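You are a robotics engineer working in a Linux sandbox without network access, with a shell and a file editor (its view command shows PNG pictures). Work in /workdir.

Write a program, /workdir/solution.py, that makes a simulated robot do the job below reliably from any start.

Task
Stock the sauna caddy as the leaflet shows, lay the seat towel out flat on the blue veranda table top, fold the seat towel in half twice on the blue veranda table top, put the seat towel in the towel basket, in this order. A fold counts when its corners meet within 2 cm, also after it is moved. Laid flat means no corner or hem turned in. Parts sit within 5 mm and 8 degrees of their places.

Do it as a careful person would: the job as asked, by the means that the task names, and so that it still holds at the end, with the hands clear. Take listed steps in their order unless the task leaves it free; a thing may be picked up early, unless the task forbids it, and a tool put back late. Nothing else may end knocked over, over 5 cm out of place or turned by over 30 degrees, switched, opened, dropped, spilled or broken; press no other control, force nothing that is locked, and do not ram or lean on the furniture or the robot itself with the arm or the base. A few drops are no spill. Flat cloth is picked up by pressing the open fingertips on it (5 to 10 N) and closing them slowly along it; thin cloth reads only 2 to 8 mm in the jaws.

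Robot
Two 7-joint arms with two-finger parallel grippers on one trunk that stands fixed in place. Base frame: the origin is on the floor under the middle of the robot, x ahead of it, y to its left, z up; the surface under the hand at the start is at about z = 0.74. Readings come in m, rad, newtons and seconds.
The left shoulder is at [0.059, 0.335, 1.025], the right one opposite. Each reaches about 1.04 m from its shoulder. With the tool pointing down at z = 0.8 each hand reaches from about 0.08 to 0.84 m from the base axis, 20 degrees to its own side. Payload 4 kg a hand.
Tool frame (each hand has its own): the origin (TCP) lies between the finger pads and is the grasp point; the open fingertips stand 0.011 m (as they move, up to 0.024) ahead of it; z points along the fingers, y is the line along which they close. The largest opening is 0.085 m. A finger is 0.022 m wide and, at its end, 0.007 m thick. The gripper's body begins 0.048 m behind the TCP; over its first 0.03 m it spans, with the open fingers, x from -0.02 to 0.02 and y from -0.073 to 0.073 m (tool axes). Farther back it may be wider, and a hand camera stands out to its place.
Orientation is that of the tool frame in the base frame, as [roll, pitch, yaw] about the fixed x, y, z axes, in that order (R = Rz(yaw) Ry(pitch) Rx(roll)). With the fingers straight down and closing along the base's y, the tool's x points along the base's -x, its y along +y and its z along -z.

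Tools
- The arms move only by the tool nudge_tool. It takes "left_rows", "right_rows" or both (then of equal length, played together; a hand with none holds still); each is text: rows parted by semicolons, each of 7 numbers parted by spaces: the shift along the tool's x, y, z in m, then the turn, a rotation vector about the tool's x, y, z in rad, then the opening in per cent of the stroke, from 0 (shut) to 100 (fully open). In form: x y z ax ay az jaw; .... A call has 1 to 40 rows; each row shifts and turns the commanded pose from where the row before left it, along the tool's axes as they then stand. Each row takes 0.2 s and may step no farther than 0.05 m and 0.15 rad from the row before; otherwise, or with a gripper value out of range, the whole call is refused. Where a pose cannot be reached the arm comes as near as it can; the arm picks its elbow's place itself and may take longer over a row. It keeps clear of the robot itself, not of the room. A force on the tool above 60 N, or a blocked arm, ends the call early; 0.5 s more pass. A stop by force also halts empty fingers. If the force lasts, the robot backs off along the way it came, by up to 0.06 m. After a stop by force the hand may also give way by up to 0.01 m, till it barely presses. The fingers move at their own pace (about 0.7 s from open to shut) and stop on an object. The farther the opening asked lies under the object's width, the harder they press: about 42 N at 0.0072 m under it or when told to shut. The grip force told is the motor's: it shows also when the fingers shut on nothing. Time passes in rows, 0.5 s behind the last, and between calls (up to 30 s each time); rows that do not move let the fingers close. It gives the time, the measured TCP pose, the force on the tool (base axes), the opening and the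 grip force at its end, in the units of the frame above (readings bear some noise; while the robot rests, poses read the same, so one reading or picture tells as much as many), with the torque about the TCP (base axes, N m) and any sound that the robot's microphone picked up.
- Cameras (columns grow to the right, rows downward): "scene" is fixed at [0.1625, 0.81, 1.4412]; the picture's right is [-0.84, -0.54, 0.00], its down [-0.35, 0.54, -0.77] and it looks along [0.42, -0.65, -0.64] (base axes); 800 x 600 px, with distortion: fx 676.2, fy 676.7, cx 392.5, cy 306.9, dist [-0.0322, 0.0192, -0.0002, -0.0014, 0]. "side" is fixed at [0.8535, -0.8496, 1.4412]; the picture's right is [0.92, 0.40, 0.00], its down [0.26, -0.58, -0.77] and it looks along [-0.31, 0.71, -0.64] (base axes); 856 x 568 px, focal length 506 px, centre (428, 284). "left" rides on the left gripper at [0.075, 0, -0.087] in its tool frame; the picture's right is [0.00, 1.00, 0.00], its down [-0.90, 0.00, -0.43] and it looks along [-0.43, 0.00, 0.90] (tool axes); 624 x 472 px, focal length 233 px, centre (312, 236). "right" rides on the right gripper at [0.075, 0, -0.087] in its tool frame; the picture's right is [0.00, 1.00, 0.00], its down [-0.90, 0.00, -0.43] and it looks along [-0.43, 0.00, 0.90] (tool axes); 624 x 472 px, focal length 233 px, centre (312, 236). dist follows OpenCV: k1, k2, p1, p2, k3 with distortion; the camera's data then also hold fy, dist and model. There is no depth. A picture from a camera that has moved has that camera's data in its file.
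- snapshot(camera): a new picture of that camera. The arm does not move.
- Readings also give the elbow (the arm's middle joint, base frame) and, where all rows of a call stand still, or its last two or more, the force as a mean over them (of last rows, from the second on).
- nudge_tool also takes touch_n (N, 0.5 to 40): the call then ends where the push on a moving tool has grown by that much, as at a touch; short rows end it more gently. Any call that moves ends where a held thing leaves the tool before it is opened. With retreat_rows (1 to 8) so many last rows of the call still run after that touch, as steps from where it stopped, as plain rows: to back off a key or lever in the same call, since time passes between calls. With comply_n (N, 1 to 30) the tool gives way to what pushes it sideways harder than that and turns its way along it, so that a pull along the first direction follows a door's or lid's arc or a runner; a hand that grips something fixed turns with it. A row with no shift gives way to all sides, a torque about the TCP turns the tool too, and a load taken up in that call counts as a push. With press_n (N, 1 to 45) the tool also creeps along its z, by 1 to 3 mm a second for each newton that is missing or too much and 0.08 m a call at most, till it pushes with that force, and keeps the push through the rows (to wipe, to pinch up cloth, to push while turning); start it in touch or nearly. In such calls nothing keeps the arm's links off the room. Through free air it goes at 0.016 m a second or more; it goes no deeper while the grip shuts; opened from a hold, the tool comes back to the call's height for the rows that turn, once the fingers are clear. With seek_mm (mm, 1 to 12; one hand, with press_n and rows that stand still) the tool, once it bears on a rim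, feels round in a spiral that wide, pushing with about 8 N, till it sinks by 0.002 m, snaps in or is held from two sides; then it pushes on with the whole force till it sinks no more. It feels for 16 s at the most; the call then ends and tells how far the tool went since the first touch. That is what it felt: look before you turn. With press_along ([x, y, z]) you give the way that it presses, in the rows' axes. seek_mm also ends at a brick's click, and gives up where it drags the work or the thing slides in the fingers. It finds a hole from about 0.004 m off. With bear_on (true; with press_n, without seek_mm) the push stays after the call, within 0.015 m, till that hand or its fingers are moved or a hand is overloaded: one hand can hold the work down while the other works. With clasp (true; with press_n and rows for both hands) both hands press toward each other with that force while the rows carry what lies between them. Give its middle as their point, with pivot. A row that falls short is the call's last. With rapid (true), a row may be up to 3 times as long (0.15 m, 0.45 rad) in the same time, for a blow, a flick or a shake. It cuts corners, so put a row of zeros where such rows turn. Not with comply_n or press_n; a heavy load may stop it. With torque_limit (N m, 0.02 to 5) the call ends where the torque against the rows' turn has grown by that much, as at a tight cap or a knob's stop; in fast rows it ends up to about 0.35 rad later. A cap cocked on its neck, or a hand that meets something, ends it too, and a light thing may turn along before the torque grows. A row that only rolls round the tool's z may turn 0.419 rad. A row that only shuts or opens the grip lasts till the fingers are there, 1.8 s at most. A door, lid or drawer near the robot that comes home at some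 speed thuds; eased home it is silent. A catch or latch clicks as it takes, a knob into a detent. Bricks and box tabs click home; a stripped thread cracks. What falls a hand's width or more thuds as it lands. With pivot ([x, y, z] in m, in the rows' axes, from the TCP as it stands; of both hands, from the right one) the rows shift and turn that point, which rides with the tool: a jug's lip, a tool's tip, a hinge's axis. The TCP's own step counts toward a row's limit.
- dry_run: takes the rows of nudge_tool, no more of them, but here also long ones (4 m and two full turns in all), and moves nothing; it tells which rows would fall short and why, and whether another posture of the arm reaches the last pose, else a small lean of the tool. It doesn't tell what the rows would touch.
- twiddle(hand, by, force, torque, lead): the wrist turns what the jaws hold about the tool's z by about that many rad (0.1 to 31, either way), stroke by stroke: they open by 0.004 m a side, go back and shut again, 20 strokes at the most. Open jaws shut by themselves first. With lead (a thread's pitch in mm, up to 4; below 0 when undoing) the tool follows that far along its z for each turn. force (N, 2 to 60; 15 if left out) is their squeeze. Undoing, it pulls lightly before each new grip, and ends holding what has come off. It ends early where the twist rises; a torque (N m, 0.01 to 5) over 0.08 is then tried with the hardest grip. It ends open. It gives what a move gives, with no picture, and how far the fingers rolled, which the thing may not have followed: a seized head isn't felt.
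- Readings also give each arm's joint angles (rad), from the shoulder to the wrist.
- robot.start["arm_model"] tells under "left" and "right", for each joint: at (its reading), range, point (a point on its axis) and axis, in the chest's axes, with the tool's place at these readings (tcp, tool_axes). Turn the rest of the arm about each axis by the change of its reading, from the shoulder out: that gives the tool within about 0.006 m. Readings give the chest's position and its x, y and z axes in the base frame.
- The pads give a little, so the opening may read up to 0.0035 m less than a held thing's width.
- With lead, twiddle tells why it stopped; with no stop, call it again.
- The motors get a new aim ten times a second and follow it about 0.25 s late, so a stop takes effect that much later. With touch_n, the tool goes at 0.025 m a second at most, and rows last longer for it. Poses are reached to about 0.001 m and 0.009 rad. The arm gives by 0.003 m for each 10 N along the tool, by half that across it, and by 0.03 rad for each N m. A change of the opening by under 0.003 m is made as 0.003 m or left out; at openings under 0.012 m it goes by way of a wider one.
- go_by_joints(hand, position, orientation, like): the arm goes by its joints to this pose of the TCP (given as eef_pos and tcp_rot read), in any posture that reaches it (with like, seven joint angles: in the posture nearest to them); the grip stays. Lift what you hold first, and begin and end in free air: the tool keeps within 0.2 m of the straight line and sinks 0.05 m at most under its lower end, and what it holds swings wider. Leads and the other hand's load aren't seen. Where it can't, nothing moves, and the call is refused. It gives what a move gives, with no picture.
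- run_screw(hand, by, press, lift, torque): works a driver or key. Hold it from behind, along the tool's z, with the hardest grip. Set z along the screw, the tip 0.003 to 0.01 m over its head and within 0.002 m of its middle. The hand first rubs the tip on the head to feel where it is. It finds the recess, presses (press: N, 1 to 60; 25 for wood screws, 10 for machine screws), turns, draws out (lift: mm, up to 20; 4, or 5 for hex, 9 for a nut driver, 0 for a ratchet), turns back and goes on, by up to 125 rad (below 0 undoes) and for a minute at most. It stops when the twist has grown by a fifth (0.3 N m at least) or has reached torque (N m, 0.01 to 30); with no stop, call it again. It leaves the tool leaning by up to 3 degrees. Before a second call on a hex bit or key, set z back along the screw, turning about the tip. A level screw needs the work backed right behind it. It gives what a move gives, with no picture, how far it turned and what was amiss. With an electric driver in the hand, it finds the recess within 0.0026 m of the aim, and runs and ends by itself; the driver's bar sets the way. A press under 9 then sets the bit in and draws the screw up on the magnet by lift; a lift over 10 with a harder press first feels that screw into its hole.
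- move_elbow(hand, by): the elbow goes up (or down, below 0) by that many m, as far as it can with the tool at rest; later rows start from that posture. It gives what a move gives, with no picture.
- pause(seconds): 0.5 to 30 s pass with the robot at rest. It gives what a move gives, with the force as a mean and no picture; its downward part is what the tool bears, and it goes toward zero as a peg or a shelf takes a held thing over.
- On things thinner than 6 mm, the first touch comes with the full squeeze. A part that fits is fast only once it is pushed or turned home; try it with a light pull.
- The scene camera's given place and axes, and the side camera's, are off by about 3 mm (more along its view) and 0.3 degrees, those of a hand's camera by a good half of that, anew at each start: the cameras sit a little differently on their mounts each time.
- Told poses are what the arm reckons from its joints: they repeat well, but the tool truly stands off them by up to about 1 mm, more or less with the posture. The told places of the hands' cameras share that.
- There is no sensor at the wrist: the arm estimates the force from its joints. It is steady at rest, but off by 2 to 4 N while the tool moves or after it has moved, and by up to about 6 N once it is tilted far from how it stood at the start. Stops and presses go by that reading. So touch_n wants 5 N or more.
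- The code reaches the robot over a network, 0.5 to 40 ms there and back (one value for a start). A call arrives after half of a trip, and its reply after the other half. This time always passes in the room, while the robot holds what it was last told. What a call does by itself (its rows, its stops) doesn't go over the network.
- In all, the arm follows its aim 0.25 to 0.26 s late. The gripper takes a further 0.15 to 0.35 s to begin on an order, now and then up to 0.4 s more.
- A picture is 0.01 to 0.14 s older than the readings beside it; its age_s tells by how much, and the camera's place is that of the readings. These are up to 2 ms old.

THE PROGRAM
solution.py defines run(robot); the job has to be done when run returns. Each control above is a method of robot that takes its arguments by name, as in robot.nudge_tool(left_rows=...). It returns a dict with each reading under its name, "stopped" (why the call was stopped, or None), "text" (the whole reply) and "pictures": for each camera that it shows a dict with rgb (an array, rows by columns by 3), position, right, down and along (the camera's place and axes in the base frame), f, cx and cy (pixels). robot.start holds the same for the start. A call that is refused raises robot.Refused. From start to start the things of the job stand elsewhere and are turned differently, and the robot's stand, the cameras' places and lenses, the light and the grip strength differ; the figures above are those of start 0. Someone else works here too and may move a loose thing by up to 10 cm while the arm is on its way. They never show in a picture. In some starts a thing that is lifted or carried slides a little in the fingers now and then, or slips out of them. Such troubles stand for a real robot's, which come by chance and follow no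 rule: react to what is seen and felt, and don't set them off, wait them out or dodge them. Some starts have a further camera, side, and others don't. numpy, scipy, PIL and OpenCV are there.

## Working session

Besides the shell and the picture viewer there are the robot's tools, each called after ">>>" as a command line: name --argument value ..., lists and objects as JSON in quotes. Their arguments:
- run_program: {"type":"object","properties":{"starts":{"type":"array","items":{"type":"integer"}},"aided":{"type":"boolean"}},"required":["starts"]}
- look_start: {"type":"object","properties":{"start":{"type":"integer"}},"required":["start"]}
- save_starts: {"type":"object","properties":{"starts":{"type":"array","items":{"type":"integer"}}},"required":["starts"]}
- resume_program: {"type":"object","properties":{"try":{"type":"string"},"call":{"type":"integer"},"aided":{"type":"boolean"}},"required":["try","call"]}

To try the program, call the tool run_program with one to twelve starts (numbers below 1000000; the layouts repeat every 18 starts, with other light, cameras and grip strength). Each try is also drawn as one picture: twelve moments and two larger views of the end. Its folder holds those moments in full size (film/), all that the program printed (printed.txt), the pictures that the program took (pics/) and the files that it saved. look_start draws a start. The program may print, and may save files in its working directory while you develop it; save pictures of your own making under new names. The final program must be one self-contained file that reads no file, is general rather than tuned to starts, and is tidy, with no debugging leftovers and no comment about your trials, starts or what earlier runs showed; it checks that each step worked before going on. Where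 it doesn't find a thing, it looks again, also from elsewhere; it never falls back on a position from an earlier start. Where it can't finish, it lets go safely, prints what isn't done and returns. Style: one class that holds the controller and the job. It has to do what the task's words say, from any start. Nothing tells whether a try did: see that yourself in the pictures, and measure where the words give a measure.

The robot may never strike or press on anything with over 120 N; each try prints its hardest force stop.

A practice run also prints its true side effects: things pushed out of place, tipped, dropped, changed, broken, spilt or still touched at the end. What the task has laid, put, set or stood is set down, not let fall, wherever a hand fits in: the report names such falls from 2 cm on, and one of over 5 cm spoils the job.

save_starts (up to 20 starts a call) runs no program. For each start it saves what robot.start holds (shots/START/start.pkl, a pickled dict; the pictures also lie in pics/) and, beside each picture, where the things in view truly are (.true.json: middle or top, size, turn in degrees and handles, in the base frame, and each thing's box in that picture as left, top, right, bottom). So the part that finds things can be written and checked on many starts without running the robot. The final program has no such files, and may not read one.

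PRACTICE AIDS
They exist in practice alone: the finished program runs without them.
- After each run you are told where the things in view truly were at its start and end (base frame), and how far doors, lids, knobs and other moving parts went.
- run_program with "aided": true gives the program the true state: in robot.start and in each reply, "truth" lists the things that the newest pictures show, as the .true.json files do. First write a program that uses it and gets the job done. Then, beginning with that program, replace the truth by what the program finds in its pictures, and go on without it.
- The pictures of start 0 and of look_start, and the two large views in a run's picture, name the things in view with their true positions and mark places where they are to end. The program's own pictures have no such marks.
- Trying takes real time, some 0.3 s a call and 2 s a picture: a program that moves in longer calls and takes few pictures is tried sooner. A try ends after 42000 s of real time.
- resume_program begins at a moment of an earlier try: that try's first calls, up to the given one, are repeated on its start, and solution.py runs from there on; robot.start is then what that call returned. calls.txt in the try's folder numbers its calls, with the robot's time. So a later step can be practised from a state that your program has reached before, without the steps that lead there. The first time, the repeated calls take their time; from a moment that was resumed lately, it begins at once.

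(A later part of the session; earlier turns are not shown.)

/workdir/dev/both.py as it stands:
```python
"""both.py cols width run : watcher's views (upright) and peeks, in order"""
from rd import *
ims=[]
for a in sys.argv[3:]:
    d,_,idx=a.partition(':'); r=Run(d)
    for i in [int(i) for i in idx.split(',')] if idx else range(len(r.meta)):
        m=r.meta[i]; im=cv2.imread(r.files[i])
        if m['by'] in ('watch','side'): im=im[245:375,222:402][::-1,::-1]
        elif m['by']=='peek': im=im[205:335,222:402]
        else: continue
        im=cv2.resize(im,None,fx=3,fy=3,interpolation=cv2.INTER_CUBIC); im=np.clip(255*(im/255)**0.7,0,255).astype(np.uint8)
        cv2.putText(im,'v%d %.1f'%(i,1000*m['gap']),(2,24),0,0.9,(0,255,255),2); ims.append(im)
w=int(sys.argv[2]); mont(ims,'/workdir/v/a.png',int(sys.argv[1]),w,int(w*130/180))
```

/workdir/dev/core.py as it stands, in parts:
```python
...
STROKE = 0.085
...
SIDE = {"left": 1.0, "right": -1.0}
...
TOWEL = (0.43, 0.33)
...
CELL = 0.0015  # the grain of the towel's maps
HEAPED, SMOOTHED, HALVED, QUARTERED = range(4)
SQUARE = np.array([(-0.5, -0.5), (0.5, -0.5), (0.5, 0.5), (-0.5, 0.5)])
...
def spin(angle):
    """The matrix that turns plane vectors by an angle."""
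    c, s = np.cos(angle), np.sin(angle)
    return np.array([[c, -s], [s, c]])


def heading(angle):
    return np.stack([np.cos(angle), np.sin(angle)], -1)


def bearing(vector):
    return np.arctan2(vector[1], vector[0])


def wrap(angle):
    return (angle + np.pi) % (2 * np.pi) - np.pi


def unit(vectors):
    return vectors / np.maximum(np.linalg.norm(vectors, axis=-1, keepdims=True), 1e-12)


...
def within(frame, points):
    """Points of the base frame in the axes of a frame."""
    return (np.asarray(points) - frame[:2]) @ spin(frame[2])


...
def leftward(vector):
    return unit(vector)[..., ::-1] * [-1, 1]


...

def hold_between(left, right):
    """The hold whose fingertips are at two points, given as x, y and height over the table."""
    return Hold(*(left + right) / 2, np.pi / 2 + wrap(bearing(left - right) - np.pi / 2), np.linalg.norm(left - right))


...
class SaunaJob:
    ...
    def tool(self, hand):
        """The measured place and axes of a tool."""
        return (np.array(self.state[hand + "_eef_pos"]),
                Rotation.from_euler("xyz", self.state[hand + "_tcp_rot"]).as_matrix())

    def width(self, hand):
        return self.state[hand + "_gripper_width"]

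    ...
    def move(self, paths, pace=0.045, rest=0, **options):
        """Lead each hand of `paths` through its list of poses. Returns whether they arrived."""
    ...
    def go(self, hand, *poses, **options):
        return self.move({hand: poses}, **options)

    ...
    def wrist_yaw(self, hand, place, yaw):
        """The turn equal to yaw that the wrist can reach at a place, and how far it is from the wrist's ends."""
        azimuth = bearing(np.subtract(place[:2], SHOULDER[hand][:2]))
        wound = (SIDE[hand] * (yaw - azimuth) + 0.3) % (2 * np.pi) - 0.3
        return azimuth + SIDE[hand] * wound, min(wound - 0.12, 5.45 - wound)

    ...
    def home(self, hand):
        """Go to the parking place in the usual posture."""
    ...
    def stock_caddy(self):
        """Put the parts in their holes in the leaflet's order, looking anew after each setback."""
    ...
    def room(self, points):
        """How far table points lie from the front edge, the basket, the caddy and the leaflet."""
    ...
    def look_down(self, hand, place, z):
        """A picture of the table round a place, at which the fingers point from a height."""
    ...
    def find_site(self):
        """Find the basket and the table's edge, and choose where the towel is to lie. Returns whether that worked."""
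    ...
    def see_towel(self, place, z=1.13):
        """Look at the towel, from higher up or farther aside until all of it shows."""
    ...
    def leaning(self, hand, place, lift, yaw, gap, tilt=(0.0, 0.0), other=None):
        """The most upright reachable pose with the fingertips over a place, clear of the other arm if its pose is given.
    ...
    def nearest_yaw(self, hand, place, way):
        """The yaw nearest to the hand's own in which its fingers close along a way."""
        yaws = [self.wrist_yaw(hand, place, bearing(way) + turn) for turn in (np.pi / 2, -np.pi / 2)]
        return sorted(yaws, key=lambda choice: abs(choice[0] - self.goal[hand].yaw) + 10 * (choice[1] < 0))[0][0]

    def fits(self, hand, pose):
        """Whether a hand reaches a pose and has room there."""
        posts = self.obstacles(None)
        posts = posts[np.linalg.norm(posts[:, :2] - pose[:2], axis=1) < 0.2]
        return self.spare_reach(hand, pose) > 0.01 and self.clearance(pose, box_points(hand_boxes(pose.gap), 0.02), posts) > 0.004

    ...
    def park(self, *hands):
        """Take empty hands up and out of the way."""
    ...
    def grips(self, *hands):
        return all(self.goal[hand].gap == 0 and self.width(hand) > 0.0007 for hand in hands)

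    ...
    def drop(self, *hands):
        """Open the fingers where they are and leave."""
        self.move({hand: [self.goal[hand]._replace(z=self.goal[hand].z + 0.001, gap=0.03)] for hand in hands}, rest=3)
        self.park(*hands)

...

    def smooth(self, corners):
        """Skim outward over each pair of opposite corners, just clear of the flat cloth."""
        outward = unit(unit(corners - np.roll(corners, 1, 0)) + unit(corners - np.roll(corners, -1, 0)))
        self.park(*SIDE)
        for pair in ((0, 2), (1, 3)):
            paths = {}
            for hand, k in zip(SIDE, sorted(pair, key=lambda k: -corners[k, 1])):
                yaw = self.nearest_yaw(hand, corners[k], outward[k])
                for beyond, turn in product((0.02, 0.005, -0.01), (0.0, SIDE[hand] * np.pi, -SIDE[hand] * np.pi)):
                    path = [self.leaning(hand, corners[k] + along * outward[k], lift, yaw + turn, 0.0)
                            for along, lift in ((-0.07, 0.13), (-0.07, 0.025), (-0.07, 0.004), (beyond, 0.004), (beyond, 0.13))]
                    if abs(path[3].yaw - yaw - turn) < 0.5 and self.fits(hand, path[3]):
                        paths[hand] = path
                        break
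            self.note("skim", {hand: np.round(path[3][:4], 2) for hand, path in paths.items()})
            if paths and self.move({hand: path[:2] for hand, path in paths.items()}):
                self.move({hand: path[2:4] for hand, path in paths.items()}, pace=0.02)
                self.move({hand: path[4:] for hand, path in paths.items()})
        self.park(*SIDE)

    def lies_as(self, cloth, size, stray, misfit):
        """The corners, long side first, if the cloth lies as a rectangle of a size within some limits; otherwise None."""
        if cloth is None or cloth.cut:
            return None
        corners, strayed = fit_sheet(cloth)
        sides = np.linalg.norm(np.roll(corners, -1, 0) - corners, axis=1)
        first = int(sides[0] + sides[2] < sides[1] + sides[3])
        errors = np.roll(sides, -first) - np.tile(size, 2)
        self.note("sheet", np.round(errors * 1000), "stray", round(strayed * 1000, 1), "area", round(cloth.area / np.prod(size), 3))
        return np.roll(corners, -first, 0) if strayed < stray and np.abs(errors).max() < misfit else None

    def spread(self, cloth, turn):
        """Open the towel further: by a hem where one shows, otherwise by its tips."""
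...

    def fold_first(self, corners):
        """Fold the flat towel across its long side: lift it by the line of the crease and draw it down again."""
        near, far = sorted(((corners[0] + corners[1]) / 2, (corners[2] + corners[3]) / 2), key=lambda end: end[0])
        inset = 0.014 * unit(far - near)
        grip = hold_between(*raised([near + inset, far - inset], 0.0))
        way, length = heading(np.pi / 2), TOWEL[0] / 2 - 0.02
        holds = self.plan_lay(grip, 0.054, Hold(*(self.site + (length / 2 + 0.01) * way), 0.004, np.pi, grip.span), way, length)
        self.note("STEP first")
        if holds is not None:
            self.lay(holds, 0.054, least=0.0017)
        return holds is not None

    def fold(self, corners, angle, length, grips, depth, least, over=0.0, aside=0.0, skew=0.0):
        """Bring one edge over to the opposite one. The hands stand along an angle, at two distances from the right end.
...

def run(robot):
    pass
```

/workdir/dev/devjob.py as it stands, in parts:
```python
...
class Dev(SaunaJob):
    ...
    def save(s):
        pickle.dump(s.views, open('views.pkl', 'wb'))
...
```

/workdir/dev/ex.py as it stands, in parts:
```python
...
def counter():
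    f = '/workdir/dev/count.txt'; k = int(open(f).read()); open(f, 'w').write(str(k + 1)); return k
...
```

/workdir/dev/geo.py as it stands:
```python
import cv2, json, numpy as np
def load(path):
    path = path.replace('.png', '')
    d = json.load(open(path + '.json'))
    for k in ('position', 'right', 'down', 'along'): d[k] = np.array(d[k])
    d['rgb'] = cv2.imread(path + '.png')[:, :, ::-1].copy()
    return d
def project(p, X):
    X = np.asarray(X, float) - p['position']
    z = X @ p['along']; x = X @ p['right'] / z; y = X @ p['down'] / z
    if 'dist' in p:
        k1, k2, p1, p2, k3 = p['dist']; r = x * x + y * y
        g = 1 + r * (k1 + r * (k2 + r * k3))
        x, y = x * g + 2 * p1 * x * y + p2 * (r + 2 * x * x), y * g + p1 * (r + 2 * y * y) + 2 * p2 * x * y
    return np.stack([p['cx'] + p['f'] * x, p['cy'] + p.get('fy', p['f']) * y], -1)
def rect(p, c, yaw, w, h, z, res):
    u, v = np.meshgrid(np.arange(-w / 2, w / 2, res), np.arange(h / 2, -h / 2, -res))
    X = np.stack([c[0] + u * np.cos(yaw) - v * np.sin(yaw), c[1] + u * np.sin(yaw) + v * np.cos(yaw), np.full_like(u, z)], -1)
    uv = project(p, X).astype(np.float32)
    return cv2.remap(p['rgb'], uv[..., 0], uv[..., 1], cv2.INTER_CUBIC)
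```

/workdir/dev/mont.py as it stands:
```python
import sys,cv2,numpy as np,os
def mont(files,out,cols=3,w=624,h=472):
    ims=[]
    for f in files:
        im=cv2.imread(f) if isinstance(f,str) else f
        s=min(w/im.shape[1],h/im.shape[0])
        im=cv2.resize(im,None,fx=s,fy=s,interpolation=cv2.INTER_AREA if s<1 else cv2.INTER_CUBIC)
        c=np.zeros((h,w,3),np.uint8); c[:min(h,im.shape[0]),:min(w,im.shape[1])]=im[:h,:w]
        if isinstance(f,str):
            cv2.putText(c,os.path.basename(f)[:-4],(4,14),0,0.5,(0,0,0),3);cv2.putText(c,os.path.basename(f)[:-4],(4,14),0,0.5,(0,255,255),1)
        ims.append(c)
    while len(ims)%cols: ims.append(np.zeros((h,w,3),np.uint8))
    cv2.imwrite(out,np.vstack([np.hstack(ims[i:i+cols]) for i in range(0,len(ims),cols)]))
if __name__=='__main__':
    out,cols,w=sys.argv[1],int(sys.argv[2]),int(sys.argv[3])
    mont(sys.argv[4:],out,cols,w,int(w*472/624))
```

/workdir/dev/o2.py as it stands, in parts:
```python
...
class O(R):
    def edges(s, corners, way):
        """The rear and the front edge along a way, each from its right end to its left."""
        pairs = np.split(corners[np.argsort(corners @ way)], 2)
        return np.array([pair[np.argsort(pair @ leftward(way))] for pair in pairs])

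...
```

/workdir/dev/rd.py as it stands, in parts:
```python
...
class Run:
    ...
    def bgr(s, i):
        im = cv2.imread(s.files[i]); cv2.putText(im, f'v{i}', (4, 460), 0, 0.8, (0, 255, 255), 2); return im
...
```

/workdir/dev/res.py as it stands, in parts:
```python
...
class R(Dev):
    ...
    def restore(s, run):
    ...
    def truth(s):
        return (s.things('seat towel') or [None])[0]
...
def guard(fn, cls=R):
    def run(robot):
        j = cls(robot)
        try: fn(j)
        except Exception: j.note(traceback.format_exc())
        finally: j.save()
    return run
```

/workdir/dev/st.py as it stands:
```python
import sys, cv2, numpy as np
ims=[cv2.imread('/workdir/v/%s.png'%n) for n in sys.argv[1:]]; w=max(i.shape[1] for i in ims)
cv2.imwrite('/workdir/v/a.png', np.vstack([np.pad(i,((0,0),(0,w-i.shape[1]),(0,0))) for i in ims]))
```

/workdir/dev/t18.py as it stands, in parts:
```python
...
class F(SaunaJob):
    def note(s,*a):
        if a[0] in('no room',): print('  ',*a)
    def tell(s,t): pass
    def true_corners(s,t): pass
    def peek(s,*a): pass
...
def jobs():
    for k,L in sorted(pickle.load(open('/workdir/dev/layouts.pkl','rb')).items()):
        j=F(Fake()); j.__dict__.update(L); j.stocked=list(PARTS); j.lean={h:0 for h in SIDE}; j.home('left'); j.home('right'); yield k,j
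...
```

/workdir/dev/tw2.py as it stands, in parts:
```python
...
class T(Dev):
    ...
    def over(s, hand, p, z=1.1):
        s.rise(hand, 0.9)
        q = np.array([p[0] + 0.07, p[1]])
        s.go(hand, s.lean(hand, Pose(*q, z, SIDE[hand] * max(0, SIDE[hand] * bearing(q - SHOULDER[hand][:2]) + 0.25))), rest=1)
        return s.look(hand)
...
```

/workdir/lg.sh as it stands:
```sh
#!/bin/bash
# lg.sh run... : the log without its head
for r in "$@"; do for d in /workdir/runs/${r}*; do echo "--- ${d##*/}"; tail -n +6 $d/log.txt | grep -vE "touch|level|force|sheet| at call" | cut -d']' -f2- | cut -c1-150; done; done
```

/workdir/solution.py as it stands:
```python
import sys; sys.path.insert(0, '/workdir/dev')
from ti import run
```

```bash
cd /workdir/dev && cp core.py core_078.py && python - <<'E'
s=open('core.py').read()
a=s.index("    def smooth(self, corners):"); b=s.index("    def lies_as(")
s=s[:a]+'''    def stroke(self, hand, tip, way, floor):
        """The poses of a pinned stroke toward a tip, by opening, push and slope; None where the hand has no room."""
        for swerve, turn in product((0.0, 0.35, -0.35, 0.7, -0.7), (0.0, np.pi)):
            along = way @ spin(swerve)
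            yaw, slack = self.wrist_yaw(hand, tip, self.nearest_yaw(hand, tip, along) + turn)

            def pose(gap, lift, rise):
                return self.leaning(hand, tip + (gap / 2 - PIN) * along, floor + lift + min(rise, 0.0), yaw, gap,
                                    rise / (gap + 0.007) * along)

            if slack > 0.08 and (floor or all(self.fits(hand, pose(gap, 0.0, 0.004)) for gap in (0.014, STROKE))):
                return pose
        return None

    def iron(self, tips, floor=0.0, stamp=False):
        """Flatten tips of the cloth: one finger pins it, and as the jaws open the other one skims outward over the tip.

        `tips` has a point and the way outward for each hand. With stamp, the outer finger ends by pressing the tip."""
        strokes = {hand: self.stroke(hand, *tip, floor) for hand, tip in tips.items()}
        strokes = {hand: pose for hand, pose in strokes.items() if pose}
        self.note("iron", list(strokes))
        gaps = np.linspace(0.014, PIN - 0.005 if stamp else STROKE, 12)
        if not strokes or not self.move({hand: [pose(gaps[0], lift, SKIM) for lift in (0.1, 0.03)]
                                         for hand, pose in strokes.items()}, rest=1):
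            return
        paths = {}
        for hand, pose in strokes.items():
            self.go(hand, pose(gaps[0], -0.004, SKIM), touch_n=6)
            level = self.tool(hand)[0][2] - pose(gaps[0], 0.0, SKIM).z - 0.002
            self.note("level", hand, round(level + 0.002, 4))
            paths[hand] = [pose(late, level, SKIM)._replace(gap=gap) for late, gap in zip(np.r_[gaps[0], gaps], np.r_[gaps, gaps[-1]])]
            paths[hand] += [pose(gaps[-1], level, rise) for rise in (SKIM, 0.0, -0.003, -0.006, -0.006, -0.006, SKIM) * stamp]
        self.move(paths, rest=2)
        self.peek(*strokes)
        for lift in (0.03, 0.1):
            self.move({hand: [pose(gaps[-1], lift, SKIM)] for hand, pose in strokes.items()})

    def smooth(self, corners):
        """Iron the flat towel's corners, two at a time."""
        self.park(*SIDE)
        for edge in edges(corners, heading(0.0)):
            outward = unit(np.sign((edge - corners.mean(0)) @ spin(bearing(edge[1] - edge[0]))) @ spin(bearing(edge[1] - edge[0])).T)
            self.iron({"right": (edge[0], outward[0]), "left": (edge[1], outward[1])})
        self.park(*SIDE)

'''+s[b:]
a=s.index("    def fold_first(self, corners):"); b=s.index("def run(robot):")
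s=s[:a]+'''    def fold(self, grips, least):
        """Pinch an edge and lay it over. `grips` has a point of the edge and its goal for each hand.

        Returns whether the jaws caught the least thickness and kept it to the end."""
        ways = {hand: unit(goal - edge) for hand, (edge, goal) in grips.items()}
        yaws = {hand: self.nearest_yaw(hand, (edge + goal) / 2, ways[hand]) for hand, (edge, goal) in grips.items()}
        depth, gap = self.DEPTH, self.DEPTH + 0.012
        flap = np.mean([np.linalg.norm(goal - edge) for edge, goal in grips.values()]) / 2 - depth

        def at(hand, share, along, lift, tilt, gap=0.0):
            edge, goal = grips[hand]
            return self.leaning(hand, edge + share * (goal - edge) + along * ways[hand], lift, yaws[hand], gap, tilt * ways[hand])

        def lead(*points, **options):
            return self.move({hand: [at(hand, *point) for point in points] for hand in grips}, **options)

        self.park(*SIDE)
        ready = lead(*((0, depth - gap / 2, lift, 0.05, gap) for lift in (0.12, 0.025)), rest=1)
        if not (ready and self.pinch({hand: at(hand, 0, depth - gap / 2, 0.0, 0.05, gap) for hand in grips}, unit(sum(ways.values())))
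                and min(map(self.width, grips)) > least):
            self.drop(*grips)
            return False
        self.true_corners("pinched")
        held = lead(*((0.5, -flap * np.cos(swing), 0.85 * flap * np.sin(swing), LEAN * max(0.0, swing - 1.2) / 1.1)
                      for swing in np.arange(0.5, 2.4, 0.3)), pace=0.03, rest=1) and self.grips(*grips)
        held = lead((1, -depth - 0.012, 0.035, LEAN), (1, -depth, self.DOWN, LEAN), pace=0.015, rest=1) and held
        self.true_corners("down")
        self.peek(*grips)
        lead((1, 0.004 - depth, self.DOWN, LEAN, 0.028), rest=3)
        self.peek(*grips)
        lead((1, 0.004 - depth, 0.05, LEAN, 0.028), pace=0.012)
        lead((1, 0.004 - depth, 0.1, 0.0, 0.028))
        self.true_corners("left")
        return held

    def fold_first(self, corners):
        """Bring the flat towel's far edge over to the near one with both hands."""
        moving, goal = edges(corners, heading(np.pi))
        way = unit(goal.mean(0) - moving.mean(0))
        if self.fold({hand: (inset(moving, end * 0.06), inset(goal, end * 0.06) + self.SKEW * leftward(way) + self.OVER1 * way)
                      for hand, end in SIDE.items()}, 0.0007):
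            self.iron({hand: (inset(goal, end * 0.03), way) for hand, end in SIDE.items()})
        self.park(*SIDE)

    def fold_second(self, corners):
        """Bring the halved towel's left end over to the right one."""
        moving, goal = edges(corners, heading(-np.pi / 2))
        way = unit(goal.mean(0) - moving.mean(0))
        if self.fold({"left": (inset(moving, 0.075), inset(goal, 0.075) + self.ASIDE * leftward(way) + self.OVER2 * way)}, 0.0027):
            self.iron({"left": (goal[0], unit(way - self.DIAG * leftward(way)))}, stamp=True)
        self.park(*SIDE)

    def stow(self, corners):
        """Pinch the folded towel's four corners together and tow it by them over the rim, steering it square with the basket."""
        tip = corners[np.argmin(corners.sum(1))]
        way, depth, gap = unit(tip - corners.mean(0)), 0.06, 0.074
        grip = tip - depth * way
        yaw = self.wrist_yaw("right", grip, bearing(way) - np.pi / 2)[0]
        pose = self.leaning("right", grip + gap / 2 * way, 0.0, yaw, gap, -0.06 * way)
        self.park("left")
        ready = self.go("right", *(pose._replace(z=pose.z + lift) for lift in (0.1, 0.025)), rest=1)
        if not (ready and self.pinch({"right": pose}, -way) and self.width("right") > 0.004):
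            self.drop("right")
            return False
        self.true_corners("pinched")
        along = heading(self.basket[2] - bearing(TOWEL))
        end = self.basket[:2] + (np.hypot(*TOWEL) / 4 - depth - 0.003) * along
        points, turns = plan_tow(grip, way, end, along, self.front + 0.03)
        done = np.r_[0, np.cumsum(np.linalg.norm(np.diff(points, axis=0), axis=1))]
        lifts = np.minimum(np.interp(done, (0, 0.03, 0.1), (0.03, 0.06, 0.09)),
                           np.interp(done[-1] - done, (0, 0.015, 0.07, 0.15), (0.025, 0.035, 0.065, 0.09)))
        self.note("tow", round(np.degrees(bearing(along))), round(np.degrees(bearing(way) + turns[-1])), np.round(points[::6], 3).tolist())
        path = [self.leaning("right", point, lift, yaw + turn, 0.0) for point, turn, lift in zip(points, turns, lifts)]
        held = self.go("right", *path[:9], pace=0.02)
        self.true_corners("third")
        held = self.go("right", *path[9:17], pace=0.02)
        self.true_corners("two")
        held = self.go("right", *path[17:], pace=0.02) and self.grips("right")
        self.true_corners("down")
        along = way @ spin(-turns[-1])
        for ahead, lift, tilt, gap in ((0.0, 0.02, LEAN, 0.0), (0.008, 0.02, LEAN, 0.036), (0.008, 0.085, 0.0, 0.036)):
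            self.go("right", self.leaning("right", end + ahead * along, lift, path[-1].yaw, gap, tilt * along), rest=2)
        self.true_corners("left")
        if held:
            self.iron({"right": (end + 0.056 * along, along)}, floor=0.005, stamp=True)
        self.park("right")
        return held

    def tend_towel(self, stage=HEAPED):
        """Spread, fold and stow the towel, going by how it lies after each step. Returns whether it ends in the basket."""
        place = self.site
        for turn in range(self.ROUNDS):
            cloth = self.see_towel(place, 1.13 if stage < QUARTERED else 1.0)
            self.tell("round")
            if cloth is None:
                continue
            place = self.site
            quarter = self.lies_as(cloth, np.array(TOWEL) / 2, 0.025, 0.03) if stage >= QUARTERED else None
            half = self.lies_as(cloth, (TOWEL[0], TOWEL[1] / 2), 0.015, 0.018) if stage >= HALVED and quarter is None else None
            whole = self.lies_as(cloth, TOWEL, *((0.011, 0.012) if stage >= SMOOTHED else (0.035, 0.025))) if quarter is None and half is None else None
            if quarter is not None:
                self.inspect("quarter", quarter)
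                self.note("STEP stow")
                if self.stow(quarter):
                    return True
            elif half is not None:
                self.inspect("half", half)
                self.note("STEP second")
                self.fold_second(half)
                stage, place = QUARTERED, half.mean(0) - (0.0, 0.1)
            elif whole is not None and stage >= SMOOTHED:
                self.inspect("flat", whole)
                self.note("STEP first")
                self.fold_first(whole)
                stage, place = HALVED, whole.mean(0) - (0.08, 0.0)
            elif whole is not None:
                self.note("STEP smooth")
                self.smooth(whole)
                stage = SMOOTHED
            else:
                self.note("STEP spread")
                self.spread(cloth, turn)
                stage = HEAPED
        return False


'''+s[b:]
s=s.replace('''def hold_between(''','''def edges(corners, way):
    """A sheet's rear and front edge along a way, each from its right end to its left one."""
    pairs = np.split(corners[np.argsort(corners @ way)], 2)
    return np.array([pair[np.argsort(pair @ leftward(way))] for pair in pairs])


def inset(edge, distance):
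    """The point of an edge at a distance from its start, or from its end if the distance is below 0."""
    return edge[int(distance < 0)] + distance * unit(edge[1] - edge[0])


def plan_tow(start, way, end, along, least_x):
    """A bent path that brings a towed sheet from pointing one way to pointing along another: points, and the sheet's turns."""
    shares = np.linspace(0, 1, 25)[:, None]
    best = (np.inf, None)
    for reach, slip in product(np.arange(0.0, 0.35, 0.01), np.arange(0.4, 1.15, 0.1)):
        points = (1 - shares) ** 2 * start + 2 * shares * (1 - shares) * (end - reach * along @ spin(-slip)) + shares ** 2 * end
        turns = [0.0]
        for step in np.diff(points, axis=0):
            turns.append(turns[-1] + step @ leftward(way @ spin(-turns[-1])) / 0.2)
        miss = wrap(bearing(way) + turns[-1] - bearing(along))
        cost = miss ** 2 + 0.03 * slip ** 2 + 100 * max(0.0, min(least_x, start[0]) - points[:, 0].min()) ** 2
        if cost < best[0]:
            best = cost, (points, turns)
    return best[1]


def hold_between(''',1)
s=s.replace('''HEAPED, SMOOTHED''','''LEAN = 0.5  # how far the fingers lean forward as they let a pinch go, so that it unfolds outward
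PIN = 0.072  # how far inside a tip the cloth is pinned for ironing
SKIM = 0.004  # how far over the cloth the ironing finger passes
HEAPED, SMOOTHED''',1)
open('core.py','w').write(s)
E
cat > whole.py <<'E'
"""whole job with logs"""
from ex import *
import os
class W(R):
    LIMIT = 4200
    ROUNDS = 16; LANDING = 0.04; DEPTH = 0.046; DOWN = 0.014; SKEW = 0.008; OVER1 = 0.0; ASIDE = 0.011; OVER2 = -0.004; DIAG = 0.77
    def inspect(s, tag, corners):
        c = s.true_corners(tag)
        if tag != 'flat':
            d = cdist(c, c) + np.eye(4)
            s.note('==', tag, spread(c) if tag == 'quarter' else np.sort(np.round(1000 * d.min(1)))[::2])
        s.note('AT', tag, s.robot.n)
    def pinch(s, *a, **k):
        ok = super().pinch(*a, **k); s.save(); return ok
    def finish(s):
        s.look_down('right', s.basket[:2], 0.95); s.park('right'); c = s.true_corners('stowed'); t = s.truth()
        way = unit(c.mean(0)[:2] - t['centre'][:2])
        s.note('== stowed', spread(c), 'dir', round(np.degrees(wrap(bearing(way) - s.basket[2] + bearing(TOWEL)))), 'centre', np.round(1000 * within(s.basket, t['centre'][:2])))
def main(j):
    j.home('right')
    ok = j.stock_caddy(); j.note('STOCKED', ok)
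    j.park('left')
    if ok and j.find_site():
        done = j.tend_towel()
        if done: j.finish()
        print('done', done)
run = guard(main, W)
E
cat > part.py <<'E'
"""the towel stage from a resumed state"""
from whole import *
def main(j):
    k = counter(); v = VARIANTS[k % len(VARIANTS)]
    j.restore(v.get('FROM', '012_start11')); j.__dict__.update(v); j.note('VAR', v)
    if j.tend_towel(v['STAGE']): j.finish()
VARIANTS = [dict(STAGE=HEAPED, ROUNDS=4)]
run = guard(main, W)
E
cat t18.py; cat fake.py
```

```text
"""fake run of folds and stow on the recorded layouts"""
from rd import *
import re, traceback
from fake import Fake
class F(SaunaJob):
    def note(s,*a):
        if a[0] in('no room',): print('  ',*a)
    def tell(s,t): pass
    def true_corners(s,t): pass
    def peek(s,*a): pass
    def scene(s): pass
    def move(s,paths,**kw):
        old=dict(s.goal); ok=super().move(paths,**kw); who=sys._getframe(2).f_code.co_name+'<'+sys._getframe(3).f_code.co_name
        full={h:[old[h]]+list(paths.get(h,[old[h]]*len(next(iter(paths.values()))))) for h in SIDE}
        fine={h:[Pose(*(np.array(a)+t*(np.array(b)-a))) for a,b in zip(full[h],full[h][1:]) for t in ((1,) if len(full[h])>10 else (0.25,0.5,0.75,1))] for h in SIDE}
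        for h in paths:
            p=min(fine[h],key=lambda p:s.spare_reach(h,p))
            if s.spare_reach(h,p)<0.003: print('   reach',h,np.round(p,2),who)
            p=min(fine[h],key=lambda p:np.linalg.norm(wrist(p)-SHOULDER[h]))
            if np.linalg.norm(wrist(p)-SHOULDER[h])<0.255: print('   near',h,np.round(p,2),round(np.linalg.norm(wrist(p)-SHOULDER[h]),3),who)
            c=[s.clearance(p,box_points(hand_boxes(p.gap),0.03),s.obstacles(None)) if p.z<1.02 else 1 for p in fine[h]]
            if min(c)<0.002: print('   clear',h,round(min(c),3),np.round(fine[h][np.argmin(c)],2),who)
            s.lean[h]=max(s.lean[h],*[np.hypot(p.pitch,p.roll) for p in fine[h] if p.z<0.8],0)
        a=list(map(s.apart,fine['left'],fine['right'])); k=np.argmin(a)
        if a[k]<0.015: print('   apart',round(a[k],3),who,np.round(fine['left'][k][:6],2),np.round(fine['right'][k][:6],2))
        return ok
    def drop(s,*h): print('   DROP')
def jobs():
    for k,L in sorted(pickle.load(open('/workdir/dev/layouts.pkl','rb')).items()):
        j=F(Fake()); j.__dict__.update(L); j.stocked=list(PARTS); j.lean={h:0 for h in SIDE}; j.home('left'); j.home('right'); yield k,j
if __name__=='__main__':
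    import ir18
    for k,v in ir18.BASE.items(): setattr(F,k,v)
    for k,j in jobs():
        out=[]; way = heading(j.basket[2] - np.pi / 2); place = j.basket[:2] - 0.255 * way
        for step in (lambda: j.fold(j.site+SQUARE*TOWEL[::-1], np.pi, TOWEL[0], (TOWEL[1] - j.INSET1, j.INSET1), j.DEPTH1, 0.0007),
                     lambda: j.fold(j.site+(0,-0.1075)+SQUARE*(0.33,0.215), np.pi/2, TOWEL[1], (TOWEL[0] / 2 - 0.018, j.INSET2), j.DEPTH2, 0.0027),
                     lambda: j.turn_stack(j.site+(-0.0825,-0.1075)+SQUARE[[1,2,3,0]]*(0.165,0.215), place, way),
                     lambda: j.stow(placed(np.r_[place,j.basket[2]],SQUARE*TOWEL/2))):
            j.lean={h:0 for h in SIDE}; step(); out.append(([round(j.twist[h]/np.pi) for h in SIDE],[round(float(v),2) for v in j.lean.values()]))
        print(k,j.site,out)
"""A stand-in robot that follows the rows exactly and shows a recorded picture: finds plain bugs before a real try."""
from rd import *
import types
class Fake:
    class Refused(Exception): pass
    def __init__(s):
        s.start = pickle.load(open('/workdir/shots/0/start.pkl', 'rb')); s.st = {k: v for k, v in s.start.items() if k not in ('pictures',)}
        s.st.update(stopped=None, text='')
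    def nudge_tool(s, **kw):
        n = set()
        for h in SIDE:
            if h + '_rows' in kw:
                p = np.array(s.st[h + '_eef_pos'], float); R = Rotation.from_euler('xyz', s.st[h + '_tcp_rot'])
                rows = np.array([r.split() for r in kw[h + '_rows'].split(';')], float); n.add(len(rows)); assert len(rows) <= 40
                for r in rows:
                    assert np.linalg.norm(r[:3]) <= 0.05 and np.linalg.norm(r[3:6]) <= 0.15, r
                    p = p + R.apply(r[:3]); R = R * Rotation.from_rotvec(r[3:6])
                s.st.update({h + '_eef_pos': list(p), h + '_tcp_rot': list(R.as_euler('xyz')), h + '_gripper_width': max(0.005, r[6] * 0.00085)})
        assert len(n) == 1
        return dict(s.st)
    def go_by_joints(s, hand, position, orientation, like):
        s.st.update({hand + '_eef_pos': position, hand + '_tcp_rot': orientation}); return dict(s.st)
    def pause(s, **kw): return dict(s.st)
    def snapshot(s, camera):
        return dict(s.st, pictures={camera: s.start['pictures'][camera]})
```

```bash
cd /workdir/dev && python - <<'E'
s=open('core.py').read()
a=s.index("            outward = unit(np.sign((edge"); b=s.index("        self.park(*SIDE)\n\n    def lies_as")
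s=s[:a]+'''            self.iron({hand: (tip, unit(tip - corners.mean(0))) for hand, tip in zip(("right", "left"), edge)})
'''+s[b:]
open('core.py','w').write(s)
s=open('t18.py').read()
s=s[:s.index("if __name__")]+'''if __name__=='__main__':
    import whole
    for k,v in vars(whole.W).items():
        if k.isupper(): setattr(F,k,v)
    def note(s,*a):
        if a[0]=='tow': print('  ',*a[:3])
        if a[0]=='iron' and len(a[1])<s.want: print('  ',*a)
    F.note=note
    for k,j in jobs():
        out=[]; print(k,j.site)
        for j.want,step in ((2,lambda: j.smooth(j.site+SQUARE*TOWEL[::-1])),(2,lambda: j.fold_first(j.site+SQUARE*TOWEL[::-1])),
                     (1,lambda: j.fold_second(j.site+(-0.0825,0)+SQUARE*(0.165,0.43))),
                     (1,lambda: j.stow(j.site+(-0.0825,-0.1075)+SQUARE*(0.165,0.215)))):
            j.lean={h:0 for h in SIDE}; step()
'''
open('t18.py','w').write(s)
E
time python t18.py 2>&1 | cut -c1-170 | head -120
```

```text
0 [ 0.57  -0.005]
   tow -38 -41
   clear right -0.004 [ 0.66 -0.48  0.75 -2.28 -0.   -0.08  0.07] stow<<lambda>
1 [ 0.495 -0.06 ]
   clear right -0.001 [ 0.64 -0.25  0.75 -2.49 -0.    0.04  0.08] smooth<<lambda>
   tow -36 -38
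   clear right -0.003 [ 0.69 -0.49  0.75 -2.23 -0.   -0.04  0.07] stow<<lambda>
2 [0.45  0.015]
   tow -42 -45
   clear right -0.003 [ 0.59 -0.47  0.75 -2.35  0.   -0.08  0.07] stow<<lambda>
3 [0.54 0.13]
   tow -38 -51
   clear right -0.004 [ 0.53 -0.34  0.75 -2.46  0.   -0.08  0.07] stow<<lambda>
4 [0.48  0.045]
   tow -54 -57
   clear right -0.002 [ 0.54 -0.45  0.75 -2.56  0.   -0.08  0.07] stow<<lambda>
5 [0.485 0.03 ]
   tow -34 -44
   clear right -0.004 [ 0.55 -0.41  0.75 -2.33 -0.   -0.08  0.07] stow<<lambda>
6 [0.445 0.04 ]
   tow -28 -30
   clear right -0.003 [ 0.62 -0.43  0.75 -2.1  -0.   -0.04  0.07] stow<<lambda>
7 [0.46 0.02]
   tow -34 -37
   clear right -0.003 [ 0.58 -0.44  0.75 -2.21 -0.   -0.08  0.07] stow<<lambda>
8 [0.48  0.005]
   tow -54 -58
   clear right -0.004 [ 0.52 -0.5   0.75 -2.58 -0.   -0.08  0.07] stow<<lambda>
9 [0.505 0.03 ]
   tow -41 -46
   clear right -0.003 [ 0.57 -0.41  0.75 -2.37 -0.   -0.08  0.07] stow<<lambda>
10 [0.49 0.11]
   tow -38 -41
   clear right -0.004 [ 0.62 -0.35  0.75 -2.29 -0.   -0.08  0.07] stow<<lambda>
11 [0.49  0.025]
   tow -61 -61
   clear right -0.003 [ 0.58 -0.5   0.75 -2.64 -0.   -0.04  0.07] stow<<lambda>
12 [0.485 0.015]
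   clear left -0.004 [ 0.63  0.17  0.75  1.6  -0.    0.05  0.06] pinch<fold
   clear left -0.006 [ 0.63  0.17  0.75  1.6  -0.    0.05  0.06] fold<fold_first
   tow -25 -34
   clear right -0.004 [ 0.58 -0.43  0.75 -2.17  0.   -0.08  0.07] stow<<lambda>
13 [ 0.48  -0.025]
   clear right 0.002 [ 0.34 -0.22  0.75 -1.    0.   -0.05  0.08] smooth<<lambda>
   clear left 0.001 [ 0.35 -0.22  0.75  2.14 -0.    0.05  0.07] fold_second<<lambda>
   clear right 0.0 [ 0.33 -0.22  0.78 -3.8  -0.   -0.06  0.07] stow<<lambda>
   clear right -0.001 [ 0.33 -0.22  0.75 -3.8  -0.   -0.06  0.07] pinch<stow
   clear right -0.004 [ 0.33 -0.22  0.75 -3.8  -0.   -0.06  0.07] stow<<lambda>
   tow -38 -47
   clear right -0.003 [ 0.51 -0.45  0.75 -2.4  -0.   -0.08  0.07] stow<<lambda>
14 [0.48 0.11]
   tow -39 -41
   clear right -0.004 [ 0.65 -0.35  0.75 -2.28 -0.   -0.04  0.07] stow<<lambda>
15 [ 0.565 -0.01 ]
   tow -44 -47
   clear right -0.003 [ 0.65 -0.47  0.75 -2.39 -0.   -0.08  0.07] stow<<lambda>
16 [0.44  0.015]
   tow -31 -36
   clear right -0.002 [ 0.54 -0.46  0.75 -2.2  -0.   -0.08  0.07] stow<<lambda>
17 [0.48  0.135]
   tow -22 -35
   clear right -0.004 [ 0.56 -0.32  0.75 -2.18 -0.   -0.08  0.07] stow<<lambda>
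real	3m12.137s
user	2m28.593s
sys	0m17.755s
```

```bash
cd /workdir/dev && echo 0 > count.txt; sed -i 's/from ti import/from part import/' ../solution.py; cat /tmp/f2.py
```

```text
import sys,os,importlib; sys.path.insert(0,'/workdir/dev'); os.chdir('/tmp')
from fake import *
import res
res.R.true_corners=lambda s,*a: np.array([[324,-54,741],[326,-56,756],[653,-54,760],[660,-50,747]])/1000
res.R.save=lambda s:None
res.R.see_towel=lambda s,p,z=1: np.array(p)
res.R.lies_as=lambda s,p,size,*a: np.roll(p+SQUARE*np.array(size)[::-1],-1,0)
k=open('/workdir/dev/count.txt').read()
m=importlib.import_module(sys.argv[1]); m.run(Fake())
open('/workdir/dev/count.txt','w').write(k)
print(''.join(open('log.txt').readlines()[5:])[-1800:]); os._exit(0)
```

>>> resume_program --try "015_start11" --call 224 --aided true

```text
start 11: the program ran to its end; ended at 543 s after 89 calls; force stops 0; side effects: none; picture: runs/079_start11/film.png
truly, at the start (base frame, m): sauna caddy middle [0.518, 0.431, 0.751], turned -89.0 degrees; brown scent bottle middle [0.473, 0.252, 0.785], turned -10.0 degrees; green scent bottle middle [0.456, 0.054, 0.785], turned 76.0 degrees; grey scent bottle middle [0.583, 0.138, 0.785], turned 20.0 degrees; foot balm pot middle [0.299, 0.191, 0.766], turned 135.0 degrees; round yellow soap middle [0.364, 0.019, 0.758], turned -65.0 degrees; round bath brush middle [0.482, 0.181, 0.773], turned -59.0 degrees; berry cordial can middle [0.591, 0.212, 0.786], turned 46.0 degrees; berry cordial can middle [0.641, -0.006, 0.786], turned 26.0 degrees; seat towel middle [0.446, -0.115, 0.759], its own corners [[0.456, -0.01, 0.741], [0.511, -0.158, 0.741], [0.392, -0.23, 0.742], [0.347, -0.063, 0.756]], 27% lying open; blue veranda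 table top top [0.62, -0.05, 0.74], turned -90.0 degrees; towel basket top [0.538, -0.43, 0.745], turned -114.0 degrees; towel basket middle [0.538, -0.43, 0.76], turned -114.0 degrees; sauna caddy leaflet middle [0.83, 0.223, 0.873], turned -95.0 degrees
truly, at the end (base frame, m): sauna caddy middle [0.518, 0.431, 0.751], turned -89.0 degrees; brown scent bottle middle [0.561, 0.468, 0.793], turned -92.0 degrees; green scent bottle middle [0.563, 0.397, 0.793], turned 136.0 degrees; grey scent bottle middle [0.483, 0.466, 0.793], turned 19.0 degrees; foot balm pot middle [0.484, 0.395, 0.774], turned 135.0 degrees; round yellow soap middle [0.405, 0.463, 0.766], turned -65.0 degrees; round bath brush middle [0.407, 0.393, 0.781], turned -59.0 degrees; berry cordial can middle [0.639, 0.399, 0.794], turned 39.0 degrees; berry cordial can middle [0.637, 0.47, 0.794], turned 25.0 degrees; seat towel middle [0.406, -0.057, 0.744], its own corners [[0.327, -0.155, 0.75], [0.326, -0.154, 0.741], [0.389, -0.155, 0.747], [0.393, -0.161, 0.746]], 26% lying open; blue veranda table top top [0.62, -0.05, 0.74], turned -90.0 degrees; towel basket top [0.538, -0.43, 0.745], turned -114.0 degrees; towel basket middle [0.538, -0.43, 0.76], turned -114.0 degrees
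```

```bash
cd /workdir/dev && ../lg.sh 079; grep -E "sheet|level" ../runs/079*/log.txt;  python both.py 8 200 '079*'
```

```text
--- 079_start11
 VAR {'STAGE': 0, 'ROUNDS': 4}
 T round open 0.99 top 0.751 [[0.32, 0.268, 0.744], [0.321, -0.161, 0.75], [0.653, -0.158, 0.749], [0.655, 0.273, 0.744]]
 STEP smooth
 iron ['right', 'left']
 iron ['right', 'left']
 T round open 0.98 top 0.751 [[0.321, 0.269, 0.745], [0.321, -0.161, 0.75], [0.654, -0.159, 0.749], [0.656, 0.272, 0.744]]
 C flat [[321, 269, 4], [321, -161, 9], [654, -159, 8], [656, 272, 3]] 0.751
 AT flat 23
 STEP first
 shut [(0.0025, [3.6, 0.5, 4.3]), (0.0025, [3.8, -1.9, 6.2])]
 eased [0.0025, 0.0025]
 C pinched [[320, 269, 4], [322, -161, 9], [636, -137, 15], [619, 249, 53]] 0.794
 C down [[322, 269, 4], [321, -162, 9], [387, -150, 13], [376, 237, 55]] 0.796
 C left [[322, 269, 4], [321, -161, 12], [383, -152, 5], [389, 257, 4]] 0.764
 iron ['left', 'right']
 T round open 0.51 top 0.76 [[0.321, 0.268, 0.745], [0.321, -0.16, 0.752], [0.385, -0.154, 0.746], [0.387, 0.259, 0.746]]
 C half [[321, 268, 4], [321, -160, 11], [385, -154, 5], [387, 259, 5]] 0.76
 == half [65. 67.]
 AT half 55
 STEP second
 shut [(0.0065, [-0.1, 3.0, 11.9])]
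 eased [0.0065]
 C pinched [[334, 258, 8], [321, -159, 11], [386, -152, 5], [386, 225, 37]] 0.779
 C down [[347, -75, 4], [321, -159, 10], [385, -155, 10], [394, -111, 36]] 0.782
 C left [[327, -152, 19], [321, -160, 10], [385, -157, 4], [391, -160, 3]] 0.764
 iron ['left']
 T round open 0.26 top 0.758 [[0.329, -0.156, 0.746], [0.324, -0.158, 0.743], [0.385, -0.157, 0.745], [0.392, -0.161, 0.744]]
 C quarter [[329, -156, 5], [324, -158, 2], [385, -157, 4], [392, -161, 3]] 0.758
 == quarter 68
 AT quarter 81
 STEP stow
 shut [(0.0032, [0.5, -3.5, 17.6])]
 eased [0.0032]
[2 v0 t393 r2] sheet [ 5. -0. -1.  4.] stray 5.3 area 1.018
[5 v0 t400 r12] level right 0.0012
[6 v0 t402 r19] level left 0.0013
[13 v2 t414 r53] level right 0.0011
[14 v2 t417 r61] level left 0.0013
[22 v5 t430 r91] sheet [ 3.  2. -0.  5.] stray 3.9 area 1.02
[45 v11 t459 r213] level left 0.0021
[46 v11 t461 r222] level right 0.0023
[54 v14 t472 r252] sheet [7. 0. 1. 1.] stray 3.9 area 1.028
[73 v17 t501 r386] level left 0.0055
[80 v19 t515 r428] sheet [ 1.  7.  2. 10.] stray 6.3 area 1.074
```

```bash
cd /workdir/dev && python both.py 8 200 '079*:6,7,8,9,10,11' ; cp ../v/a.png ../v/b.png; python - <<'E'
from rd import *
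r=Run('079*'); print([(i,m['by'],m['hand']) for i,m in enumerate(r.meta)])
mont([r.bgr(i)[20:340,100:524] for i in (14,19)],'/workdir/v/c.png',2,600,453)
E
python both.py 8 200 '079*:6,7,8,9,10,11,12,13'; cp ../v/a.png ../v/b.png; python st.py b c
```

```text
[(0, 'look_down', 'left'), (1, 'peek', 'right'), (2, 'peek', 'left'), (3, 'peek', 'right'), (4, 'peek', 'left'), (5, 'look_down', 'left'), (6, 'peek', 'left'), (7, 'peek', 'right'), (8, 'peek', 'left'), (9, 'peek', 'right'), (10, 'peek', 'left'), (11, 'peek', 'right'), (12, 'peek', 'left'), (13, 'peek', 'right'), (14, 'look_down', 'left'), (15, 'peek', 'left'), (16, 'peek', 'left'), (17, 'peek', 'left'), (18, 'peek', 'left'), (19, 'look_down', 'left'), (20, 'peek', 'right')]
```

View /workdir/v/a.png

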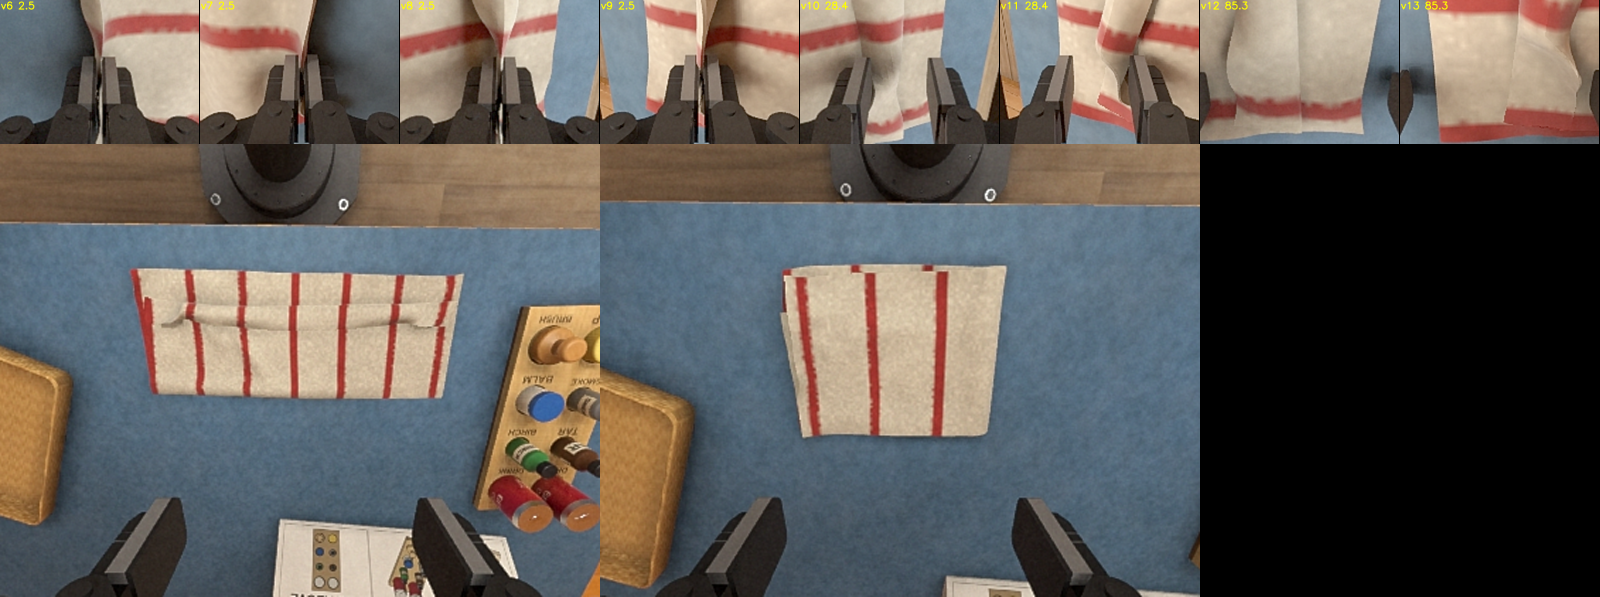

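```bash
cd /workdir/dev
python - <<'E'
s=open('core.py').read()
a=s.index("        held = lead((1, -depth - 0.012, 0.035, LEAN)"); b=s.index("        self.true_corners(\"left\")\n        return held")
s=s[:a]+'''        held = lead((1, -depth - 0.012, 0.035, LEAN), (1, -depth, down, LEAN), pace=0.015, rest=1) and held
        self.true_corners("down")
        self.peek(*grips)
        lead((1, sweep[0][0] - depth, down, LEAN, 0.028), rest=3)
        self.peek(*grips)
        lead(*((1, ahead - depth, lift, LEAN, 0.028) for ahead, lift in sweep[1:]), pace=0.012)
        lead((1, sweep[-1][0] - depth, 0.1, 0.0, 0.028))
'''+s[b:]
s=s.replace("def fold(self, grips, least):","def fold(self, grips, least, sweep):")
s=s.replace("        depth, gap = self.DEPTH, self.DEPTH + 0.012\n        flap","        depth, gap, down = self.DEPTH, self.DEPTH + 0.012, sweep[0][1]\n        flap")
s=s.replace("for hand, end in SIDE.items()}, 0.0007):","for hand, end in SIDE.items()}, 0.0007, self.SWEEP1):")
s=s.replace("self.OVER2 * way)}, 0.0027):","self.OVER2 * way)}, 0.0027, self.SWEEP2):")
open('core.py','w').write(s)
s=open('whole.py').read()
s=s.replace("DOWN = 0.014;","SWEEP1 = ((0.012, 0.01), (0.046, 0.016)); SWEEP2 = ((0.004, 0.014), (0.004, 0.05));")
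open('whole.py','w').write(s)
E
sed -i 's/dict(STAGE=HEAPED, ROUNDS=4)/dict(STAGE=SMOOTHED, ROUNDS=3)/' part.py; echo 0 > count.txt
```

```text
(no output)
```

>>> resume_program --try "015_start11" --call 224 --aided true

```text
start 11: the program ran to its end; ended at 529 s after 89 calls; force stops 0; side effects: none; picture: runs/080_start11/film.png
truly, at the start (base frame, m): sauna caddy middle [0.518, 0.431, 0.751], turned -89.0 degrees; brown scent bottle middle [0.473, 0.252, 0.785], turned -10.0 degrees; green scent bottle middle [0.456, 0.054, 0.785], turned 76.0 degrees; grey scent bottle middle [0.583, 0.138, 0.785], turned 20.0 degrees; foot balm pot middle [0.299, 0.191, 0.766], turned 135.0 degrees; round yellow soap middle [0.364, 0.019, 0.758], turned -65.0 degrees; round bath brush middle [0.482, 0.181, 0.773], turned -59.0 degrees; berry cordial can middle [0.591, 0.212, 0.786], turned 46.0 degrees; berry cordial can middle [0.641, -0.006, 0.786], turned 26.0 degrees; seat towel middle [0.446, -0.115, 0.759], its own corners [[0.456, -0.01, 0.741], [0.511, -0.158, 0.741], [0.392, -0.23, 0.742], [0.347, -0.063, 0.756]], 27% lying open; blue veranda table top top [0.62, -0.05, 0.74], turned -90.0 degrees; towel basket top [0.538, -0.43, 0.745], turned -114.0 degrees; towel basket middle [0.538, -0.43, 0.76], turned -114.0 degrees; sauna caddy leaflet middle [0.83, 0.223, 0.873], turned -95.0 degrees
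truly, at the end (base frame, m): sauna caddy middle [0.518, 0.431, 0.751], turned -89.0 degrees; brown scent bottle middle [0.561, 0.468, 0.793], turned -92.0 degrees; green scent bottle middle [0.563, 0.397, 0.793], turned 136.0 degrees; grey scent bottle middle [0.483, 0.466, 0.793], turned 19.0 degrees; foot balm pot middle [0.484, 0.395, 0.774], turned 135.0 degrees; round yellow soap middle [0.405, 0.463, 0.766], turned -65.0 degrees; round bath brush middle [0.407, 0.393, 0.781], turned -59.0 degrees; berry cordial can middle [0.639, 0.399, 0.794], turned 39.0 degrees; berry cordial can middle [0.637, 0.47, 0.794], turned 25.0 degrees; seat towel middle [0.49, -0.343, 0.754], its own corners [[0.529, -0.445, 0.755], [0.339, -0.285, 0.741], [0.342, -0.285, 0.742], [0.569, -0.541, 0.746]], 43% lying open; blue veranda table top top [0.62, -0.05, 0.74], turned -90.0 degrees; towel basket top [0.538, -0.43, 0.745], turned -114.0 degrees; towel basket middle [0.538, -0.43, 0.76], turned -114.0 degrees
```

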